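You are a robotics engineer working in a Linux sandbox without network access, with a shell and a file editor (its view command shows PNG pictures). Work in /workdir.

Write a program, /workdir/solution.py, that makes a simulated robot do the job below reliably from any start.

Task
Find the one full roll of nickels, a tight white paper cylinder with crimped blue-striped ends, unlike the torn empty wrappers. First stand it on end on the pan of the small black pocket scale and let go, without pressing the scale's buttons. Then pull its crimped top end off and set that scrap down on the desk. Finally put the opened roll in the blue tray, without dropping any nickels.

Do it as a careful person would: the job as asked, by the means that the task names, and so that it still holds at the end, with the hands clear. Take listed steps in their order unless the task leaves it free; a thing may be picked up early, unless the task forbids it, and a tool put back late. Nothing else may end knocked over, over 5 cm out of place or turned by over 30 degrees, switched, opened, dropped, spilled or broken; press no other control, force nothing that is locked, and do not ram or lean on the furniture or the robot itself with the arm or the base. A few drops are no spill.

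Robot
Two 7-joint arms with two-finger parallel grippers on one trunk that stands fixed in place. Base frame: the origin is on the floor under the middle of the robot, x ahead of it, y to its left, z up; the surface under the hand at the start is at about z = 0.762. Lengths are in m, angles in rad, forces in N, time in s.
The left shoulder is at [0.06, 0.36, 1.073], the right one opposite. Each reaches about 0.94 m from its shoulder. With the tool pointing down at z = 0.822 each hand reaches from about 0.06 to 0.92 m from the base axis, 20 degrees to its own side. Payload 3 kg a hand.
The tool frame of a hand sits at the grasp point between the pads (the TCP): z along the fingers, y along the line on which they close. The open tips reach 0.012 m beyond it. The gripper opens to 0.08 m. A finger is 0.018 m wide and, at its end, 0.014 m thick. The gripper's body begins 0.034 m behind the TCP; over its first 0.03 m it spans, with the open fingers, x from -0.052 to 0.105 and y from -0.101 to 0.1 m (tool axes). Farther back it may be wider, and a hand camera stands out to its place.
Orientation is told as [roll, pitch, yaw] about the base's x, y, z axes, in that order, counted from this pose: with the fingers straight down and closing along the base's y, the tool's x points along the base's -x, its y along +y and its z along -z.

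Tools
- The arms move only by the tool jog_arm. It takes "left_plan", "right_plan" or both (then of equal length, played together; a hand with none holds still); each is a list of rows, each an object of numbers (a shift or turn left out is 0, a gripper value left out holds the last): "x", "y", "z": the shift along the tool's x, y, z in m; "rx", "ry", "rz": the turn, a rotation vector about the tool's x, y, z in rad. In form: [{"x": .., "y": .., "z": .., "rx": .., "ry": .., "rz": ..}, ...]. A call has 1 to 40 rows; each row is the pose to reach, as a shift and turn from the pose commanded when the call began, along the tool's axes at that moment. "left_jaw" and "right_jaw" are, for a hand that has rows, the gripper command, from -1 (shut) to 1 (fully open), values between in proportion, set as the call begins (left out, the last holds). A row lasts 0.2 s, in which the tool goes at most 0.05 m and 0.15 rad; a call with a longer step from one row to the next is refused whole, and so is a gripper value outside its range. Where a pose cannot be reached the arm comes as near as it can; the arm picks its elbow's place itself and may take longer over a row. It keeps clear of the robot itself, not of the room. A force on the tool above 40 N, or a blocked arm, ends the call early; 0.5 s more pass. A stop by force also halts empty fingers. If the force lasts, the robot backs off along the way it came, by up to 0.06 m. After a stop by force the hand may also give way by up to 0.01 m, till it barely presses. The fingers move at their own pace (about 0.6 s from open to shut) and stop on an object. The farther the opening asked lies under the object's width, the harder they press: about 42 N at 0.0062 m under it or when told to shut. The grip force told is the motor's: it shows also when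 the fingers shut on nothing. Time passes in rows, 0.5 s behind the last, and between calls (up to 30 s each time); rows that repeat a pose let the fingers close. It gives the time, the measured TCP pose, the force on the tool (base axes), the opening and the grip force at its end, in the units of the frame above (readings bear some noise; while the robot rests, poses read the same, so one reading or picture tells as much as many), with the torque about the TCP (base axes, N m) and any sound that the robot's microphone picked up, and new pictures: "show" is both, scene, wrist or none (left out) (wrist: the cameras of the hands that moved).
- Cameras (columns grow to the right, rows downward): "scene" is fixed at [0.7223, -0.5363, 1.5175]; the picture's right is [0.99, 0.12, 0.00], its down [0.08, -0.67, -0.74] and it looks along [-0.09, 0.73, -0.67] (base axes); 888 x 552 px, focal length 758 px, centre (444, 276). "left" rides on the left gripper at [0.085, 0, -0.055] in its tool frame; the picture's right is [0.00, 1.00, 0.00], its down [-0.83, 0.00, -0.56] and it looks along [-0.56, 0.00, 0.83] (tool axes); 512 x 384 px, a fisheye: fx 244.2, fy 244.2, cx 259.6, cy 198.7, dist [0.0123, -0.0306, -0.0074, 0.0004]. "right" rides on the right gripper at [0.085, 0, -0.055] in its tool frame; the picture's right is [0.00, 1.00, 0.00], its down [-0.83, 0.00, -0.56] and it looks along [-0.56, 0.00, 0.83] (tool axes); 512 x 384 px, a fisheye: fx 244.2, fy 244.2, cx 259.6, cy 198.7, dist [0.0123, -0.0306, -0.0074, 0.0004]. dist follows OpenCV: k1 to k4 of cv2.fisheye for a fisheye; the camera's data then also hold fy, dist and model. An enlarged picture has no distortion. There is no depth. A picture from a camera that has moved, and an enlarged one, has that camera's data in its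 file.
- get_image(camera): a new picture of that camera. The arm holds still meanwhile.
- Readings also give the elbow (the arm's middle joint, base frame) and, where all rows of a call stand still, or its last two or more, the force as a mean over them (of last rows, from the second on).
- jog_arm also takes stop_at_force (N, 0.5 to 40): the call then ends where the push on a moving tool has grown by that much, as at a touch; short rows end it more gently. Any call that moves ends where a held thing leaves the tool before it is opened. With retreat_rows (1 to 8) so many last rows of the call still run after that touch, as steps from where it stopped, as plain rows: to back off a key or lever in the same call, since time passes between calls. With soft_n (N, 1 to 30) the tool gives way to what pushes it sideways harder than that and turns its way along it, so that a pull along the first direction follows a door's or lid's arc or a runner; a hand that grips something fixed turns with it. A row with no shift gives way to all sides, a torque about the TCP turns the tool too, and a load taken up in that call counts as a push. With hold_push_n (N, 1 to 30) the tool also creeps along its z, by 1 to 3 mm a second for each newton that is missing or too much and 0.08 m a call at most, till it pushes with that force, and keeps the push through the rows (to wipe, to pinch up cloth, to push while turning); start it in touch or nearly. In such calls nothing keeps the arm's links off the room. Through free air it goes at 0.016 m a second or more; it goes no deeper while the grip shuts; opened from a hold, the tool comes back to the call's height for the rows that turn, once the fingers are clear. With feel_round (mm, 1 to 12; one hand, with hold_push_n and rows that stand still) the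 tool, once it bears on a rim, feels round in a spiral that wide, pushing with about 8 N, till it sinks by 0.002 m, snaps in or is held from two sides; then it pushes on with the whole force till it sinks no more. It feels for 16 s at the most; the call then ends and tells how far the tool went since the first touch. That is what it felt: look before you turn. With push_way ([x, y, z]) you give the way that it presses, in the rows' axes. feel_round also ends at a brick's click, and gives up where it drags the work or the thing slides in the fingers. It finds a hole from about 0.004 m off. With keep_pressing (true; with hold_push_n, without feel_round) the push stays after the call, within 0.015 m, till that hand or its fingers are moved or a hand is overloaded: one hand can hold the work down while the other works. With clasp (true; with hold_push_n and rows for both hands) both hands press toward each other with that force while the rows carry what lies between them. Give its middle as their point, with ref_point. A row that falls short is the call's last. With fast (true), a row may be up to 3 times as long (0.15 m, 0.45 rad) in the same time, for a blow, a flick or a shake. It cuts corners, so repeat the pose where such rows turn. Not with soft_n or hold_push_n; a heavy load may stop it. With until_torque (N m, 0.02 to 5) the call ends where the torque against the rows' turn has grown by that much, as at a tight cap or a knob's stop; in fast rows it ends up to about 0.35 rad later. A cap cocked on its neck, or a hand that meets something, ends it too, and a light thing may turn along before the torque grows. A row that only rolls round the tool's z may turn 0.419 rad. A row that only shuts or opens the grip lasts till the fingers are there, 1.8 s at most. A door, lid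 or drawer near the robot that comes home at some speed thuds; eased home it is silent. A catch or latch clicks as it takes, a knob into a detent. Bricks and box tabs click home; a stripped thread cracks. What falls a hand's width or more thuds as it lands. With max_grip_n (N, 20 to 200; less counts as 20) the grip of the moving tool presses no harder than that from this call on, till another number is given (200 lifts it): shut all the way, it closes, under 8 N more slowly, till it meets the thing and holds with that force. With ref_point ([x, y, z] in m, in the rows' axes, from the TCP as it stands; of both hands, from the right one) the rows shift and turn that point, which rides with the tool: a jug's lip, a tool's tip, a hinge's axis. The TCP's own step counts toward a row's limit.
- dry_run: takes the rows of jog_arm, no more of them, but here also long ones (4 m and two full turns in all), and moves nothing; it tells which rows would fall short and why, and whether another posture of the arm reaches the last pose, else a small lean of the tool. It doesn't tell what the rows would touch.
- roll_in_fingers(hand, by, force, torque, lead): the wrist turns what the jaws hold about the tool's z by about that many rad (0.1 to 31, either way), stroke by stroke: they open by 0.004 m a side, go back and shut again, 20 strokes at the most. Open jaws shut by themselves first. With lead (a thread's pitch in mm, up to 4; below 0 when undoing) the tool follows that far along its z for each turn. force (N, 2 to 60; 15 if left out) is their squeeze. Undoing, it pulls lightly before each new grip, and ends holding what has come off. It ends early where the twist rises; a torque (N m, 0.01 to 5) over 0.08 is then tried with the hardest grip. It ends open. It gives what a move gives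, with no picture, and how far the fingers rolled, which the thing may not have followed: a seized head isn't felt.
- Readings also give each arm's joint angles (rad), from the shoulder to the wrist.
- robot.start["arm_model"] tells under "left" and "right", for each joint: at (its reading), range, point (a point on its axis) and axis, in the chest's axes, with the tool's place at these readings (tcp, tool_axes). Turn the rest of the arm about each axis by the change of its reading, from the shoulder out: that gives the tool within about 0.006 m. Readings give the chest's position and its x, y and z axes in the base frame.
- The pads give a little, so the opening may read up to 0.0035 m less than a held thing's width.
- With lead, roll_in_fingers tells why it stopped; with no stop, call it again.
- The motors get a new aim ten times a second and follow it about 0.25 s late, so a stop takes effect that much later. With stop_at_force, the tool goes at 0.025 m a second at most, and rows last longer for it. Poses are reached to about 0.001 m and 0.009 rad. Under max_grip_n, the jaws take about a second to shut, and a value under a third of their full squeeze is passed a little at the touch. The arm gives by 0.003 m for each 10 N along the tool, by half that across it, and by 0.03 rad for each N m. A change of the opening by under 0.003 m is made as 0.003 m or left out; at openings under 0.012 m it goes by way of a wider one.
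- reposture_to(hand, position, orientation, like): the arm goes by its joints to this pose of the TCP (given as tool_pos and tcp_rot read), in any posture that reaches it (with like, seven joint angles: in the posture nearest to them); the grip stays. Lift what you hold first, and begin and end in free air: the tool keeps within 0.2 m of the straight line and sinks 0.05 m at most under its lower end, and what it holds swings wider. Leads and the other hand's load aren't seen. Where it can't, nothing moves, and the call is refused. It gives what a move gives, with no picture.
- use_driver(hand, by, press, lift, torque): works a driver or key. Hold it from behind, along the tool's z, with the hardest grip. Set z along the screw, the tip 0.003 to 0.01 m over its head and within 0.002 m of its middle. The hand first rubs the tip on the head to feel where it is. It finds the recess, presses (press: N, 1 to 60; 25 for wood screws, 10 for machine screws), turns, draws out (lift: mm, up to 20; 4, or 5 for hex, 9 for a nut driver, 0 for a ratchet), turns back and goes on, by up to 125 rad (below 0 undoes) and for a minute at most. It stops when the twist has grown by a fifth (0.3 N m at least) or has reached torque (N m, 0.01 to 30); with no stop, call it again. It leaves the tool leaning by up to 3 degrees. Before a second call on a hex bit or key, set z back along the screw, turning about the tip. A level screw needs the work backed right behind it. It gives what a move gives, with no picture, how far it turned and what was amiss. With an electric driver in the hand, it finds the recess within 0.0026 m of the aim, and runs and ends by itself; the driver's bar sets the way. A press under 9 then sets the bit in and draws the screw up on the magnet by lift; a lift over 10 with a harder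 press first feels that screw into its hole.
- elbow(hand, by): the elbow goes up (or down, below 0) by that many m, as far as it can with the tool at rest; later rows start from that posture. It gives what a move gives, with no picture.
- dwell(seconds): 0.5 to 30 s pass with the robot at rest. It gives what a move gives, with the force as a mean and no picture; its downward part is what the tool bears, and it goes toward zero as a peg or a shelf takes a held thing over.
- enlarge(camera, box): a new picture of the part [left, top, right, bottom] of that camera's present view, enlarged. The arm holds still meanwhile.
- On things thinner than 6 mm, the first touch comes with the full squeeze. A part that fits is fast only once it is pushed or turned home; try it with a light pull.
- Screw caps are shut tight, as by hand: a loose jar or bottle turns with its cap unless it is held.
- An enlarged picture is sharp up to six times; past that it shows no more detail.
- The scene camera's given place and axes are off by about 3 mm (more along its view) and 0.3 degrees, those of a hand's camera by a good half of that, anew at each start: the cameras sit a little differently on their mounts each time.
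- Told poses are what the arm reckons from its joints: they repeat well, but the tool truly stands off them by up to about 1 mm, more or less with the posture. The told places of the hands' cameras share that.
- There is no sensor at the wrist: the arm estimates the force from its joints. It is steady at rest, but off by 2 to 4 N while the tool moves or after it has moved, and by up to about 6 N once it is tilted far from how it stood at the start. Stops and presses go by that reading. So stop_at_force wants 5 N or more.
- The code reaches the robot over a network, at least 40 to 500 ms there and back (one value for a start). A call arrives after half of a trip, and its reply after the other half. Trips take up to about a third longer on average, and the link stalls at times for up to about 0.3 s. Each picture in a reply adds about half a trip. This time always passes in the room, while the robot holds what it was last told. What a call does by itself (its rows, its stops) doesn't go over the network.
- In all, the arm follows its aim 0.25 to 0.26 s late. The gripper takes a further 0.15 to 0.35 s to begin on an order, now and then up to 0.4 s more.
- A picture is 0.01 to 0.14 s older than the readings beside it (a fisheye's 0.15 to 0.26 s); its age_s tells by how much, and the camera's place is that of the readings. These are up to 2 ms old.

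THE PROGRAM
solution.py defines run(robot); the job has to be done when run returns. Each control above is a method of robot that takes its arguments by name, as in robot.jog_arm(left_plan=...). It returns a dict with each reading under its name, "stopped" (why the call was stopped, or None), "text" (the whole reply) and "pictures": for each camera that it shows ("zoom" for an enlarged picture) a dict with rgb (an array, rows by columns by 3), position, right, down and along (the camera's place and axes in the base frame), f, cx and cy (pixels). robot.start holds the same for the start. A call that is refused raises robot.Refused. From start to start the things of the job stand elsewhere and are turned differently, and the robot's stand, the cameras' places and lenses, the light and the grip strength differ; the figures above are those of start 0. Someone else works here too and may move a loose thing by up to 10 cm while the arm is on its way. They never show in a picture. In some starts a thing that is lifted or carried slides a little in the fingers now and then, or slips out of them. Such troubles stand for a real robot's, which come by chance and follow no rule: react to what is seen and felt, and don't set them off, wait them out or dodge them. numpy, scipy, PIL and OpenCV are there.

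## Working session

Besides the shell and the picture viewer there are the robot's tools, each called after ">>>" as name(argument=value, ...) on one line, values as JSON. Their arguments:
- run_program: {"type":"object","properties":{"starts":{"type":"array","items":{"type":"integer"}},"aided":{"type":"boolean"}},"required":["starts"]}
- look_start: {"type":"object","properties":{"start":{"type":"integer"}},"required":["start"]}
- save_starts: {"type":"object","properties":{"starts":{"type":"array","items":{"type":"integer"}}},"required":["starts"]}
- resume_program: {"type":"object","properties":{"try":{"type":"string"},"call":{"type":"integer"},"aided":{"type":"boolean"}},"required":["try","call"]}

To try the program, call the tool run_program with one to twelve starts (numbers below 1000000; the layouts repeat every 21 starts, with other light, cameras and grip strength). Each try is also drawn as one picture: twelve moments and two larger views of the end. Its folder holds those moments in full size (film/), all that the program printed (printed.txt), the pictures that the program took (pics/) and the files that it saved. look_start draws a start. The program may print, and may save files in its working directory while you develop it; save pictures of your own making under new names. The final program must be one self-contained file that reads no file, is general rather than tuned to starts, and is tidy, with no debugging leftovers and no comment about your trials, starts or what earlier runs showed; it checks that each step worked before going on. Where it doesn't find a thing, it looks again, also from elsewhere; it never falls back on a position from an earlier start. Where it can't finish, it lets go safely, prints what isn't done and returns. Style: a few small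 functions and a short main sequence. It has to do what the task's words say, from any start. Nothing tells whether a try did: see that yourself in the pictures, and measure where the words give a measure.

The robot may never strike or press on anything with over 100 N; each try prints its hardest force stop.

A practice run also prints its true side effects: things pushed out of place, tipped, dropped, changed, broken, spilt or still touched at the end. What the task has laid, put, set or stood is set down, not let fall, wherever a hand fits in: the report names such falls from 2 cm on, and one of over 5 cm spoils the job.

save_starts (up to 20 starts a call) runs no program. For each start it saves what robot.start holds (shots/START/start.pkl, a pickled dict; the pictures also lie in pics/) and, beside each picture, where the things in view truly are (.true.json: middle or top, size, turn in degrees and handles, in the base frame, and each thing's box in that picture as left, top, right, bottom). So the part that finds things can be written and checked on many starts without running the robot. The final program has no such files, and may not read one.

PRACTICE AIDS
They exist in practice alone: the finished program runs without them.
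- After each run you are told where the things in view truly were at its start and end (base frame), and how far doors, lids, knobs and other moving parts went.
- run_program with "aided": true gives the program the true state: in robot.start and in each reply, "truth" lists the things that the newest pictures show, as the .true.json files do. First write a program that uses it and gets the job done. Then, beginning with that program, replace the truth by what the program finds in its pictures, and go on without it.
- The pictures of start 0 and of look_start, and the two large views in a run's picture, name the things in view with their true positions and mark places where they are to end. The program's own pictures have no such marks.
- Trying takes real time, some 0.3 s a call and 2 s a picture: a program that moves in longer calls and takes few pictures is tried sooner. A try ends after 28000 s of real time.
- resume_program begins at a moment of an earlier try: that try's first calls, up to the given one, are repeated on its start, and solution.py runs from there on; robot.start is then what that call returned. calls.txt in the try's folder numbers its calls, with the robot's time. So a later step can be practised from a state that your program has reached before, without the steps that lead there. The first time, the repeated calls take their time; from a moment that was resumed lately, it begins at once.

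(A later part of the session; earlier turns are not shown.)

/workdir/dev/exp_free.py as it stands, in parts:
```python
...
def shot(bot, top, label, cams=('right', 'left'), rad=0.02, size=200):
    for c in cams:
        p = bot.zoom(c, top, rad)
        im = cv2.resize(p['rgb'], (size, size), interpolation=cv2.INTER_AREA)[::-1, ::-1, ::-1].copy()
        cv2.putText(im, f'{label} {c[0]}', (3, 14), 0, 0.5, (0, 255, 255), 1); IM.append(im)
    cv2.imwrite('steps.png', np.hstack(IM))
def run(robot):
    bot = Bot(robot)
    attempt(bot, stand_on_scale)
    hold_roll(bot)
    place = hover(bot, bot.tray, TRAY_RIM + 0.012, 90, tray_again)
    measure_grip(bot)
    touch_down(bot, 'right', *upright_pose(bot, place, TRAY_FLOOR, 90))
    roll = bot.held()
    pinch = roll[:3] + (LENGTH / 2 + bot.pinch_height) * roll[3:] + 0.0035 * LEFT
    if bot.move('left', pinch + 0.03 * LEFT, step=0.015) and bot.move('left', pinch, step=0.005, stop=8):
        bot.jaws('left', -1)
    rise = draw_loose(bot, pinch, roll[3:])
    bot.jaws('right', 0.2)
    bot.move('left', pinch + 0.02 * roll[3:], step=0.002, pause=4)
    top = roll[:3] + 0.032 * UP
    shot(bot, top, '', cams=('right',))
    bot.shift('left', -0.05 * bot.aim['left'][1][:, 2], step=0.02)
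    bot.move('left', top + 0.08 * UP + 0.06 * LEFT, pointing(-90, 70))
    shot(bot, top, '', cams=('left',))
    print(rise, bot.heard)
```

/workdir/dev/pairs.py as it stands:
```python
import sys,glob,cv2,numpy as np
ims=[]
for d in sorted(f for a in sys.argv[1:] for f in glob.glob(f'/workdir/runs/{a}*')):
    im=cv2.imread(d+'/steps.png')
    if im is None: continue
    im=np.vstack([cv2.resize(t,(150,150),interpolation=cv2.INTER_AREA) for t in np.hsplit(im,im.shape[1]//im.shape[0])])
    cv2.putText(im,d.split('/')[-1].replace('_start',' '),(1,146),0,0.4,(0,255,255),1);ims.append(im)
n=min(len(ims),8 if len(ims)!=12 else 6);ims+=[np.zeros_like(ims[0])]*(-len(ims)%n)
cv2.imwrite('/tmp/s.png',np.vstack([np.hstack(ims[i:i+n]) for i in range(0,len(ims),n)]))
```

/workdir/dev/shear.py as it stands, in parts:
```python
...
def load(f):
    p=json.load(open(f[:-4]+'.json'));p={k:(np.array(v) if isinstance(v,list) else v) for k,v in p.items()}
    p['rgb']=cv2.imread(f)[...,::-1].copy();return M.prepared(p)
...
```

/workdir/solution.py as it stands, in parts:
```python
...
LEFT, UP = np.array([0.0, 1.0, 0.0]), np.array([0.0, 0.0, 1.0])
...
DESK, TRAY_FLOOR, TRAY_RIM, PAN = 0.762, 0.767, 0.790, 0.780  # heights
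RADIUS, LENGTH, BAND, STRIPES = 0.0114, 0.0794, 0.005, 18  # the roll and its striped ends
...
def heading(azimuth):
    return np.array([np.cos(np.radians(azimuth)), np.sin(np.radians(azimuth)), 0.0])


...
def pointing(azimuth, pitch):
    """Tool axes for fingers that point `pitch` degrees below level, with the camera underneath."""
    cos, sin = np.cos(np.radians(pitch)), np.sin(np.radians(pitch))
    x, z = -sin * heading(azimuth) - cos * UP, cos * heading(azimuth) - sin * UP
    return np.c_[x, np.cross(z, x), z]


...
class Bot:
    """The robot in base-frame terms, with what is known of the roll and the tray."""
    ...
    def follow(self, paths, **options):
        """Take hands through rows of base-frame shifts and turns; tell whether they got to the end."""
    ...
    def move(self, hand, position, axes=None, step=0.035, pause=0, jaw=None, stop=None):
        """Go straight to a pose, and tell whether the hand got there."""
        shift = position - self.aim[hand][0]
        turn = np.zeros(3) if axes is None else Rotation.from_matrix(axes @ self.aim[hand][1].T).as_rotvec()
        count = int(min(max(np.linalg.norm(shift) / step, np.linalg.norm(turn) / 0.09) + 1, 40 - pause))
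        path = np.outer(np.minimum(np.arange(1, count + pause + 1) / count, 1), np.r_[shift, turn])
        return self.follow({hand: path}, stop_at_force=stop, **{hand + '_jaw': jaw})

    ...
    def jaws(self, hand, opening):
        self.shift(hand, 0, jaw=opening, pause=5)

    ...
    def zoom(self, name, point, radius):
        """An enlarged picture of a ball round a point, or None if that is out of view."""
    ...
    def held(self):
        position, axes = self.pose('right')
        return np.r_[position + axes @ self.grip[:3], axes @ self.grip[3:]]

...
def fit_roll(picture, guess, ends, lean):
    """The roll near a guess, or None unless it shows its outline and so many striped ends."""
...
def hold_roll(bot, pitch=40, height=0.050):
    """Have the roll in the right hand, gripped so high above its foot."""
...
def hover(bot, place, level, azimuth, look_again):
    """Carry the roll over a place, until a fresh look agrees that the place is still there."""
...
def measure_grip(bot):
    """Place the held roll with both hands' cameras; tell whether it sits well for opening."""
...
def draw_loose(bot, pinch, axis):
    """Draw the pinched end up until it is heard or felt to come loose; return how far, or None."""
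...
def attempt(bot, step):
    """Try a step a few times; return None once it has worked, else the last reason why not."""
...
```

View /tmp/s.png

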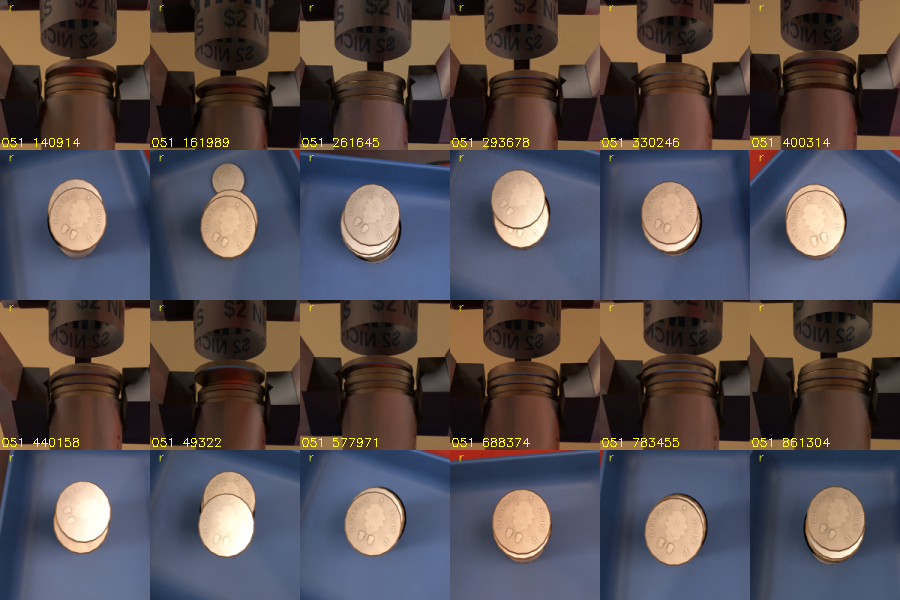

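```bash
cd /workdir && cat runs/037_start812833/printed.txt runs/037_start861304/printed.txt runs/037_start352484/printed.txt; for r in 009 010 025 026 027 028 029 030 031 032; do d=$(ls -d runs/${r}_* | head -1); echo $r $(ls -d runs/${r}_* | wc -l) sink=$(grep -c "sink" $d/solution.py) log=$(ls $d | grep -c log.pkl); done
cat > dev/lean.py <<'E'
import sys,glob,json,numpy as np,pickle
sys.path.insert(0,'/workdir/dev')
import main_v5 as M, shear as S
rows=[]
for d in sorted(f for a in sys.argv[1:] for f in glob.glob(f'/workdir/runs/{a}*')):
    try: L=pickle.load(open(d+'/log.pkl','rb'))
    except Exception: continue
    e=[e for e in L if 'measure_grip' in e['tag']]
    Z=sorted(glob.glob(d+'/pics/*zoom.png'))
    if not e or not Z: continue
    A=e[-1]['right'][1]; y=A[:,1]*np.sign(A[0,1]); leanx=-np.degrees(y[2])
    p=S.load(Z[-1])
    ray=p['along']+(p['rgb'].shape[1]/2-p['cx'])/p['f']*p['right']+(p['rgb'].shape[0]/2-p['cy'])/p['f']*p['down']
    c=p['position']+ray*(0.8067-p['position'][2])/ray[2]
    r=M.fit_roll(p,np.r_[c,0,0,1],1,0)
    if r is None or ray[2]>-0.2: continue
    o=S.top(p,np.r_[r[:2],r[2]-0.0397+0.0749])*1000
    rows.append((d.split('/')[-1][:3],round(leanx,2),round(o[0],1)))
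for k in sorted({r[0] for r in rows}): print(k,[(float(r[1]),float(r[2])) for r in rows if r[0]==k])
E
python3 dev/lean.py 009 010 025 026 027 028 029 030 031 032
```

```text
All steps taken, but something was heard to fall.
All steps taken, but something was heard to fall.
Not done: stand in tray - the right hand felt no ground where it should
009 6 sink=0 log=1
010 8 sink=0 log=1
025 6 sink=1 log=1
026 10 sink=1 log=1
027 6 sink=1 log=1
028 2 sink=1 log=1
029 3 sink=1 log=1
030 3 sink=1 log=1
031 11 sink=1 log=0
032 10 sink=1 log=0
027 [(0.0, 0.0), (-0.41, -0.6), (0.18, 0.2), (-0.26, 0.8), (-0.26, 0.2), (0.19, -1.8)]
028 [(-0.11, -2.2), (-0.07, 0.4)]
029 [(-0.07, -0.2), (-0.15, -0.4)]
030 [(-0.33, -3.8), (-0.07, -6.0), (-0.07, -0.2)]
```

```bash
cd /workdir && cat > dev/tops2.py <<'E'
import sys,pickle,cv2,numpy as np,glob
ims=[]
for d in sorted(f for a in sys.argv[1:] for f in glob.glob(f'/workdir/runs/{a}*')):
    L=pickle.load(open(d+'/log.pkl','rb'))
    es=[e for e in L if e['cam']=='zoom' and e['tag'].endswith('right')]
    if not es: continue
    r=es[-1]['pic']['rgb']; im=(cv2.imdecode(r,1) if r.ndim<3 else r)[::-1,::-1,::-1]; h,w=im.shape[:2]
    im=cv2.resize(im[int(.10*h):int(.52*h),int(.33*w):int(.67*w)],(100,124),interpolation=cv2.INTER_AREA).copy()
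    cv2.putText(im,d.split('/')[-1][:3],(1,120),0,0.4,(0,255,255),1);ims.append(im)
n=min(len(ims),14); ims+=[np.zeros_like(ims[0])]*(-len(ims)%n)
cv2.imwrite('/tmp/s.png',np.vstack([np.hstack(ims[i:i+n]) for i in range(0,len(ims),n)]))
E
python3 dev/tops2.py 009 010 025 026 027 028 029 030
```

```text
(no output)
```

View /tmp/s.png

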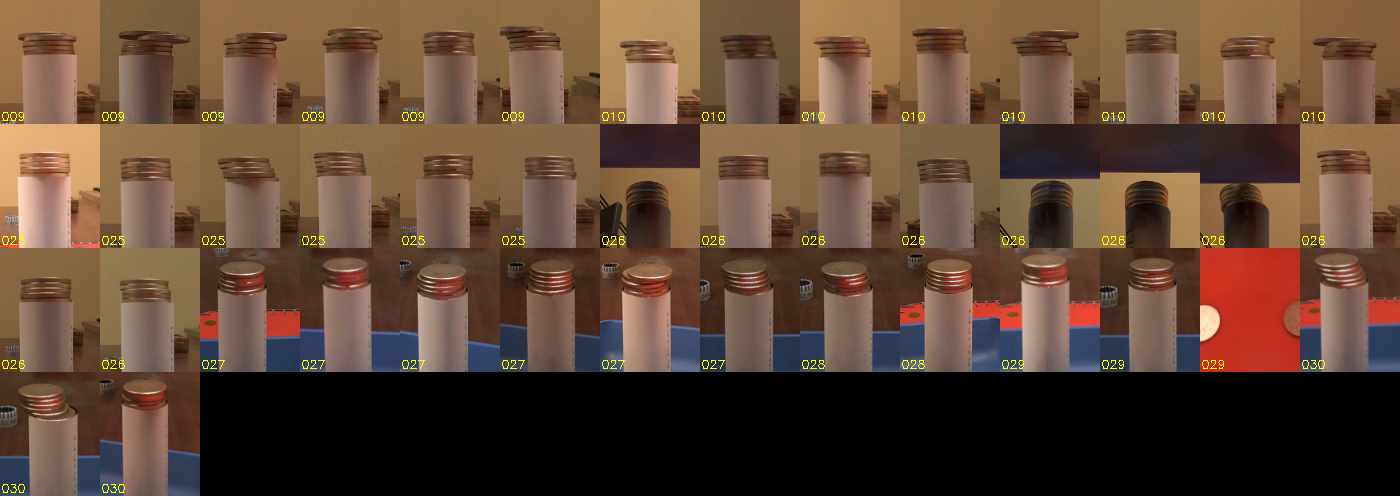

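```bash
cd /workdir && for r in 011 012 013 014 015 016 017 018 019 020 021 022 023 024; do d=$(ls -d runs/${r}_* | head -1); echo "== $d $(ls $d | grep -c steps.png)"; awk '/^def run\(robot\)/{buf=""} {buf=buf"\n"$0} END{print buf}' $d/solution.py | grep -E "jog_arm|both\(|shift\(|move\(|fast" | cut -c1-170 | head -4; done
```

```text
== runs/011_start12 0
== runs/012_start12 0
== runs/013_start6 0
== runs/014_start2 0
== runs/015_start15 0
== runs/016_start16 0
== runs/017_start17 1
        bot.shift('left', (to - at) * UP, step=0.001); at = to
== runs/018_start17 1
    bot.shift('left', 0.013 * UP, step=0.001); say(bot, 13)
    r = robot.jog_arm(left_plan=[dict(x=d[0], y=d[1], z=d[2])], right_plan=[dict(x=0.0)], show='wrist'); bot.reply = r; say(bot, 'x')
== runs/019_start17 1
    bot.shift('left', 0.012 * UP, step=0.001); say(bot, 12)
    r = robot.jog_arm(left_plan=rows(bot, 'left', [0.014 * UP]), right_plan=[dict(x=0.0)], show='wrist'); bot.reply = r; say(bot, 'x')
== runs/020_start16 1
    bot.shift('left', 0.012 * UP, step=0.001); say(bot, 12)
    r = robot.jog_arm(left_plan=rows(bot, 'left', [0.014 * UP]), right_plan=[dict(x=0.0)], show='wrist'); bot.reply = r; say(bot, 'x')
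== runs/021_start17 1
    bot.shift('left', 0.013 * UP, step=0.001)
    r = robot.jog_arm(left_plan=rows(bot, 'left', [LIFT * UP]), right_plan=[dict(x=0.0)], show='wrist'); bot.reply = r
== runs/022_start17 1
    bot.shift('left', 0.013 * UP, step=0.001)
    r = robot.jog_arm(left_plan=rows(bot, 'left', [LIFT * UP]), right_plan=[dict(x=0.0)], show='wrist'); bot.reply = r
== runs/023_start17 1
    both(bot, up, up); say(bot, 'up')
    bot.shift('left', 0.012 * UP, step=0.001); say(bot, 12)
    both(bot, [R[0], R[1] + 0.009 * UP, R[2] + 0.010 * UP], R); say(bot, 'down')
== runs/024_start16 1
    both(bot, up, up); say(bot, 'up')
    bot.shift('left', 0.012 * UP, step=0.001); say(bot, 12)
    both(bot, [R[0], R[1] + 0.009 * UP, R[2] + 0.010 * UP], R); say(bot, 'down')
```

```bash
cd /workdir && python3 - <<'E'
import cv2,glob,numpy as np
ims=[]
for r in ('018','019','020','021','022'):
    im=cv2.imread(glob.glob(f'runs/{r}_*')[0]+'/steps.png'); print(r,im.shape)
    s=1000/im.shape[1] if r>'020' else 200/im.shape[0]
    im=cv2.resize(im,None,fx=s,fy=s,interpolation=cv2.INTER_AREA)[:,:1000]
    ims.append(np.pad(im,((0,4),(0,1000-im.shape[1]),(0,0))))
cv2.imwrite('/tmp/s.png',np.vstack(ims))
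E
```

```text
018 (960, 1280, 3)
019 (320, 1280, 3)
020 (320, 1280, 3)
021 (320, 1280, 3)
022 (320, 1280, 3)
```

View /tmp/s.png

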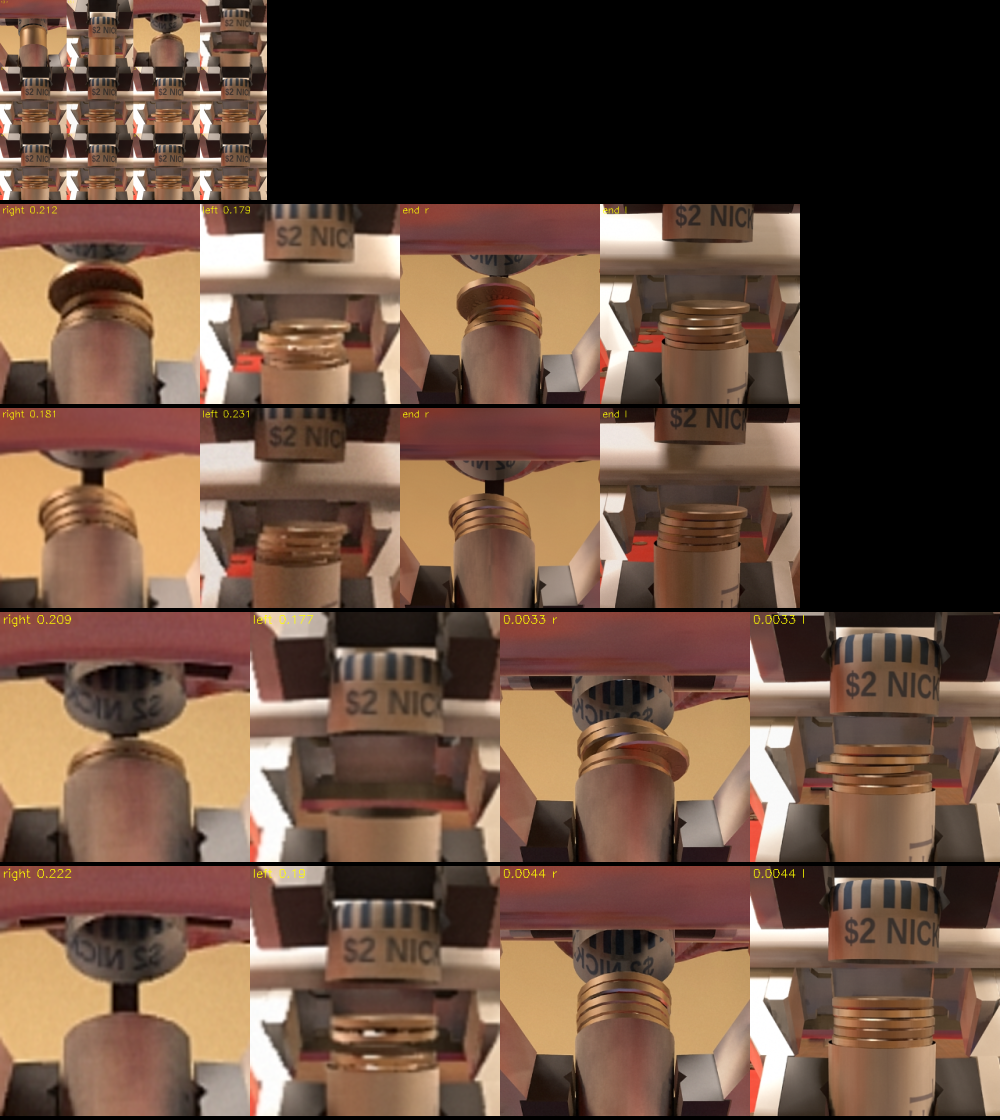

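```bash
cd /workdir && python3 - <<'E'
s=open('dev/exp_free.py').read()
s=s[:s.index("def run(robot)")]+'''def run(robot):
    bot = Bot(robot)
    attempt(bot, stand_on_scale)
    hold_roll(bot)
    hover(bot, bot.tray, TRAY_RIM + 0.27, 90, tray_again)
    measure_grip(bot)
    roll = bot.held()
    pinch = roll[:3] + (LENGTH / 2 + 0.007) * roll[3:] + 0.0035 * LEFT
    if bot.move('left', pinch + 0.03 * LEFT, step=0.015) and bot.move('left', pinch, step=0.005, stop=8):
        bot.jaws('left', -1)
    rise = draw_loose(bot, pinch, roll[3:])
    ok = part(bot, pinch, roll[3:]); stopped = bot.reply['stopped']; t = bot.reply['time']
    top = bot.held()[:3] + 0.032 * UP
    shot(bot, top, '', cams=('right',))
    bot.move('left', top + 0.15 * LEFT + 0.1 * UP)
    bot.move('left', top - 0.13 * heading(-45) + 0.045 * UP, pointing(-45, 34))
    shot(bot, top, '', cams=('left',))
    print(rise, bot.heard, ok, stopped)
def part(bot, pinch, axis):
    bot.move('left', pinch + 0.0085 * axis, step=0.002)
    drop = np.array([0.149, 0.22, 0.25])
    return bot.follow({'left': np.outer(drop / 2, np.r_[LEFT, 0, 0, 0]), 'right': np.outer(drop, np.r_[-UP, 0, 0, 0])}, fast=True)
'''
open('dev/exp_a3.py','w').write(s)
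E
cat dev/main_v5.py dev/exp_a3.py > solution.py
```

```text
(no output)
```

>>> run_program(starts=[812833,352484,861304], aided=true)

```text
start 812833: the program ran to its end; ended at 76 s after 53 calls; force stops 0; side effects: roll is still touched; roll/cap is still touched; picture: runs/052_start812833/film.png
truly, at the start (base frame, m): nickel roll middle [0.873, -0.007, 0.803], turned -90.0 degrees; scale pan top [0.75, 0.22, 0.78], turned -90.0 degrees; coin tray middle [0.548, -0.01, 0.776], turned 44.0 degrees; focus ring middle [0.788, 0.39, 0.896], turned to 0.0 degrees (shut 0.0, open 180.0); scale power button middle [0.678, 0.248, 0.775], slid to -0.0 (shut 0.0, open 0.002); scale tare button middle [0.678, 0.192, 0.775], slid to -0.0 (shut 0.0, open 0.002); coin microscope middle [0.8, 0.39, 0.896], turned -90.0 degrees; coin case lid middle [0.569, 0.535, 0.785], turned to -0.0 degrees (shut 0.0, open 105.0); microscope power button middle [0.742, 0.335, 0.777], slid to -0.0 (shut 0.0, open 0.002); nickel middle [0.602, 0.519, 0.773], turned -70.0 degrees; coin case middle [0.57, 0.535, 0.77], turned -90.0 degrees; pocket scale middle [0.73, 0.22, 0.767], turned -90.0 degrees; scale pan middle [0.75, 0.22, 0.779], slid to 0.0 (shut 0.0, open 0.003); nickel middle [0.602, 0.551, 0.773], turned -80.0 degrees; nickel middle [0.65, -0.26, 0.763], turned -80.0 degrees; nickel middle [0.648, -0.201, 0.763], turned -90.0 degrees
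truly, at the end (base frame, m): nickel roll middle [0.545, -0.015, 0.849], turned -27.0 degrees; scale pan top [0.75, 0.22, 0.78], turned -90.0 degrees; coin tray middle [0.548, -0.01, 0.776], turned 44.0 degrees; crimped wrapper end middle [0.457, 0.073, 0.914], turned 18.0 degrees; nickel middle [0.644, -0.036, 0.763], turned -15.0 degrees; nickel middle [0.646, -0.06, 0.763], turned -20.0 degrees; nickel middle [0.648, -0.086, 0.763], turned -12.0 degrees; nickel middle [0.649, -0.113, 0.763], turned -5.0 degrees; nickel middle [0.651, -0.137, 0.763], turned -10.0 degrees; nickel middle [0.648, -0.201, 0.763], turned -90.0 degrees; scale tare button middle [0.678, 0.192, 0.775], slid to -0.0 (shut 0.0, open 0.002); nickel middle [0.65, -0.26, 0.763], turned -80.0 degrees; large loupe lens middle [0.734, -0.237, 0.771], turned to -145.0 degrees (shut 0.0, open -170.0); scale power button middle [0.678, 0.248, 0.775], slid to -0.0 (shut 0.0, open 0.002); folding loupe middle [0.72, -0.269, 0.771], turned -90.0 degrees; pocket scale middle [0.73, 0.22, 0.767], turned -90.0 degrees
truly, parts that move: focus ring turns from 0 (shut) to 180 (open) degrees: 0 at the start, 0 to 0 on the way, 0 at the end; scale power button slides from 0 (shut) to 2 (open) mm: -0 at the start, -0 to -0 on the way, -0 at the end; scale tare button slides from 0 (shut) to 2 (open) mm: -0 at the start, -0 to -0 on the way, -0 at the end; coin case lid turns from 0 (shut) to 105 (open) degrees: -0 at the start, -0 to -0 on the way, -0 at the end; microscope power button slides from 0 (shut) to 2 (open) mm: -0 at the start, -0 to -0 on the way, -0 at the end; scale pan slides from 0 (shut) to 3 (open) mm: 0 at the start, 0 to 2.9 on the way, 0 at the end; small loupe lens turns from 0 (shut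) to -170 (open) degrees: -0 at the start, -0 to -0 on the way, -0 at the end; large loupe lens turns from 0 (shut) to -170 (open) degrees: -145 at the start, -145 to -145 on the way, -145 at the end
0.011 heard: popheard: thud, thud True None

start 352484: the program ran to its end; ended at 77 s after 53 calls; force stops 0; side effects: roll is still touched; roll/cap is still touched; picture: runs/052_start352484/film.png
truly, at the start (base frame, m): nickel roll middle [0.873, -0.007, 0.803], turned -90.0 degrees; scale pan top [0.75, 0.22, 0.78], turned -90.0 degrees; coin tray middle [0.55, 0.029, 0.776], turned 180.0 degrees; nickel middle [0.648, -0.201, 0.763], turned -90.0 degrees; nickel middle [0.65, -0.26, 0.763], turned -80.0 degrees; small loupe lens middle [0.713, -0.278, 0.771], turned to -0.0 degrees (shut 0.0, open -170.0); nickel middle [0.651, -0.137, 0.763], turned -10.0 degrees; nickel middle [0.65, -0.327, 0.763], turned -100.0 degrees; folding loupe middle [0.72, -0.269, 0.771], turned -90.0 degrees; large loupe lens middle [0.734, -0.237, 0.771], turned to -145.0 degrees (shut 0.0, open -170.0); nickel middle [0.649, -0.113, 0.763], turned -5.0 degrees; nickel middle [0.649, -0.35, 0.763], turned -75.0 degrees; nickel middle [0.649, -0.373, 0.763], turned -85.0 degrees; nickel middle [0.648, -0.086, 0.763], turned -12.0 degrees; nickel middle [0.646, -0.06, 0.763], turned -20.0 degrees; nickel middle [0.644, -0.036, 0.763], turned -15.0 degrees
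truly, at the end (base frame, m): nickel roll middle [0.545, 0.027, 0.85], turned -28.0 degrees; scale pan top [0.75, 0.22, 0.78], turned -90.0 degrees; coin tray middle [0.55, 0.029, 0.776], turned 180.0 degrees; crimped wrapper end middle [0.456, 0.116, 0.916], turned 18.0 degrees; nickel middle [0.644, -0.036, 0.763], turned -15.0 degrees; nickel middle [0.646, -0.06, 0.763], turned -20.0 degrees; nickel middle [0.648, -0.086, 0.763], turned -12.0 degrees; nickel middle [0.649, -0.113, 0.763], turned -5.0 degrees; nickel middle [0.651, -0.137, 0.763], turned -10.0 degrees; scale tare button middle [0.678, 0.192, 0.775], slid to -0.0 (shut 0.0, open 0.002); nickel middle [0.648, -0.201, 0.763], turned -90.0 degrees; scale power button middle [0.678, 0.248, 0.775], slid to -0.0 (shut 0.0, open 0.002); pocket scale middle [0.73, 0.22, 0.767], turned -90.0 degrees; scale pan middle [0.75, 0.22, 0.779], slid to 0.0 (shut 0.0, open 0.003); nickel middle [0.65, -0.26, 0.763], turned -80.0 degrees; large loupe lens middle [0.734, -0.237, 0.771], turned to -145.0 degrees (shut 0.0, open -170.0)
truly, parts that move: small loupe lens turns from 0 (shut) to -170 (open) degrees: -0 at the start, -0 to -0 on the way, -0 at the end; large loupe lens turns from 0 (shut) to -170 (open) degrees: -145 at the start, -145 to -145 on the way, -145 at the end; scale power button slides from 0 (shut) to 2 (open) mm: -0 at the start, -0 to -0 on the way, -0 at the end; focus ring turns from 0 (shut) to 180 (open) degrees: 0 at the start, 0 to 0 on the way, 0 at the end; scale tare button slides from 0 (shut) to 2 (open) mm: -0 at the start, -0 to -0 on the way, -0 at the end; coin case lid turns from 0 (shut) to 105 (open) degrees: -0 at the start, -0 to -0 on the way, -0 at the end; scale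 pan slides from 0 (shut) to 3 (open) mm: 0 at the start, 0 to 2 on the way, 0 at the end; microscope power button slides from 0 (shut) to 2 (open) mm: -0 at the start, -0 to -0 on the way, -0 at the end
0.011 heard: popheard: thud, thud, thud True None

start 861304: the program ran to its end; ended at 97 s after 53 calls; force stops 0; side effects: roll is still touched; roll/cap is still touched; picture: runs/052_start861304/film.png
truly, at the start (base frame, m): nickel roll middle [0.873, -0.057, 0.803], turned -90.0 degrees; scale pan top [0.75, 0.17, 0.78], turned -90.0 degrees; coin tray middle [0.529, -0.037, 0.776], turned -91.0 degrees; scale power button middle [0.678, 0.198, 0.775], slid to -0.0 (shut 0.0, open 0.002); focus ring middle [0.788, 0.34, 0.896], turned to 0.0 degrees (shut 0.0, open 180.0); scale tare button middle [0.678, 0.142, 0.775], slid to -0.0 (shut 0.0, open 0.002); microscope power button middle [0.742, 0.285, 0.777], slid to -0.0 (shut 0.0, open 0.002); coin microscope middle [0.8, 0.34, 0.896], turned -90.0 degrees; pocket scale middle [0.73, 0.17, 0.767], turned -90.0 degrees; scale pan middle [0.75, 0.17, 0.779], slid to 0.0 (shut 0.0, open 0.003); coin case lid middle [0.569, 0.485, 0.785], turned to -0.0 degrees (shut 0.0, open 105.0); nickel middle [0.602, 0.469, 0.773], turned -70.0 degrees; nickel middle [0.648, -0.251, 0.763], turned -90.0 degrees; coin case middle [0.57, 0.485, 0.77], turned -90.0 degrees; nickel middle [0.65, -0.31, 0.763], turned -80.0 degrees; nickel middle [0.651, -0.187, 0.763], turned -10.0 degrees
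truly, at the end (base frame, m): nickel roll middle [0.523, -0.038, 0.847], turned -24.0 degrees; scale pan top [0.75, 0.17, 0.78], turned -90.0 degrees; coin tray middle [0.529, -0.037, 0.776], turned -91.0 degrees; crimped wrapper end middle [0.434, 0.051, 0.912], turned 21.0 degrees; nickel middle [0.644, -0.086, 0.763], turned -15.0 degrees; nickel middle [0.646, -0.11, 0.763], turned -20.0 degrees; nickel middle [0.648, -0.136, 0.763], turned -12.0 degrees; nickel middle [0.649, -0.163, 0.763], turned -5.0 degrees; nickel middle [0.651, -0.187, 0.763], turned -10.0 degrees; nickel middle [0.648, -0.251, 0.763], turned -90.0 degrees; scale tare button middle [0.678, 0.142, 0.775], slid to -0.0 (shut 0.0, open 0.002); scale power button middle [0.678, 0.198, 0.775], slid to -0.0 (shut 0.0, open 0.002); nickel middle [0.65, -0.31, 0.763], turned -80.0 degrees; pocket scale middle [0.73, 0.17, 0.767], turned -90.0 degrees; scale pan middle [0.75, 0.17, 0.779], slid to 0.0 (shut 0.0, open 0.003); large loupe lens middle [0.734, -0.287, 0.771], turned to -145.0 degrees (shut 0.0, open -170.0)
truly, parts that move: scale power button slides from 0 (shut) to 2 (open) mm: -0 at the start, -0 to -0 on the way, -0 at the end; focus ring turns from 0 (shut) to 180 (open) degrees: 0 at the start, 0 to 0 on the way, 0 at the end; scale tare button slides from 0 (shut) to 2 (open) mm: -0 at the start, -0 to -0 on the way, -0 at the end; microscope power button slides from 0 (shut) to 2 (open) mm: -0 at the start, -0 to -0 on the way, -0 at the end; scale pan slides from 0 (shut) to 3 (open) mm: 0 at the start, 0 to 3 on the way, 0 at the end; coin case lid turns from 0 (shut) to 105 (open) degrees: -0 at the start, -0 to -0 on the way, -0 at the end; large loupe lens turns from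 0 (shut) to -170 (open) degrees: -145 at the start, -145 to -145 on the way, -145 at the end
0.011 heard: popheard: thud, thud True None
```

```bash
cd /workdir && python3 dev/pairs.py 052
```

```text
(no output)
```

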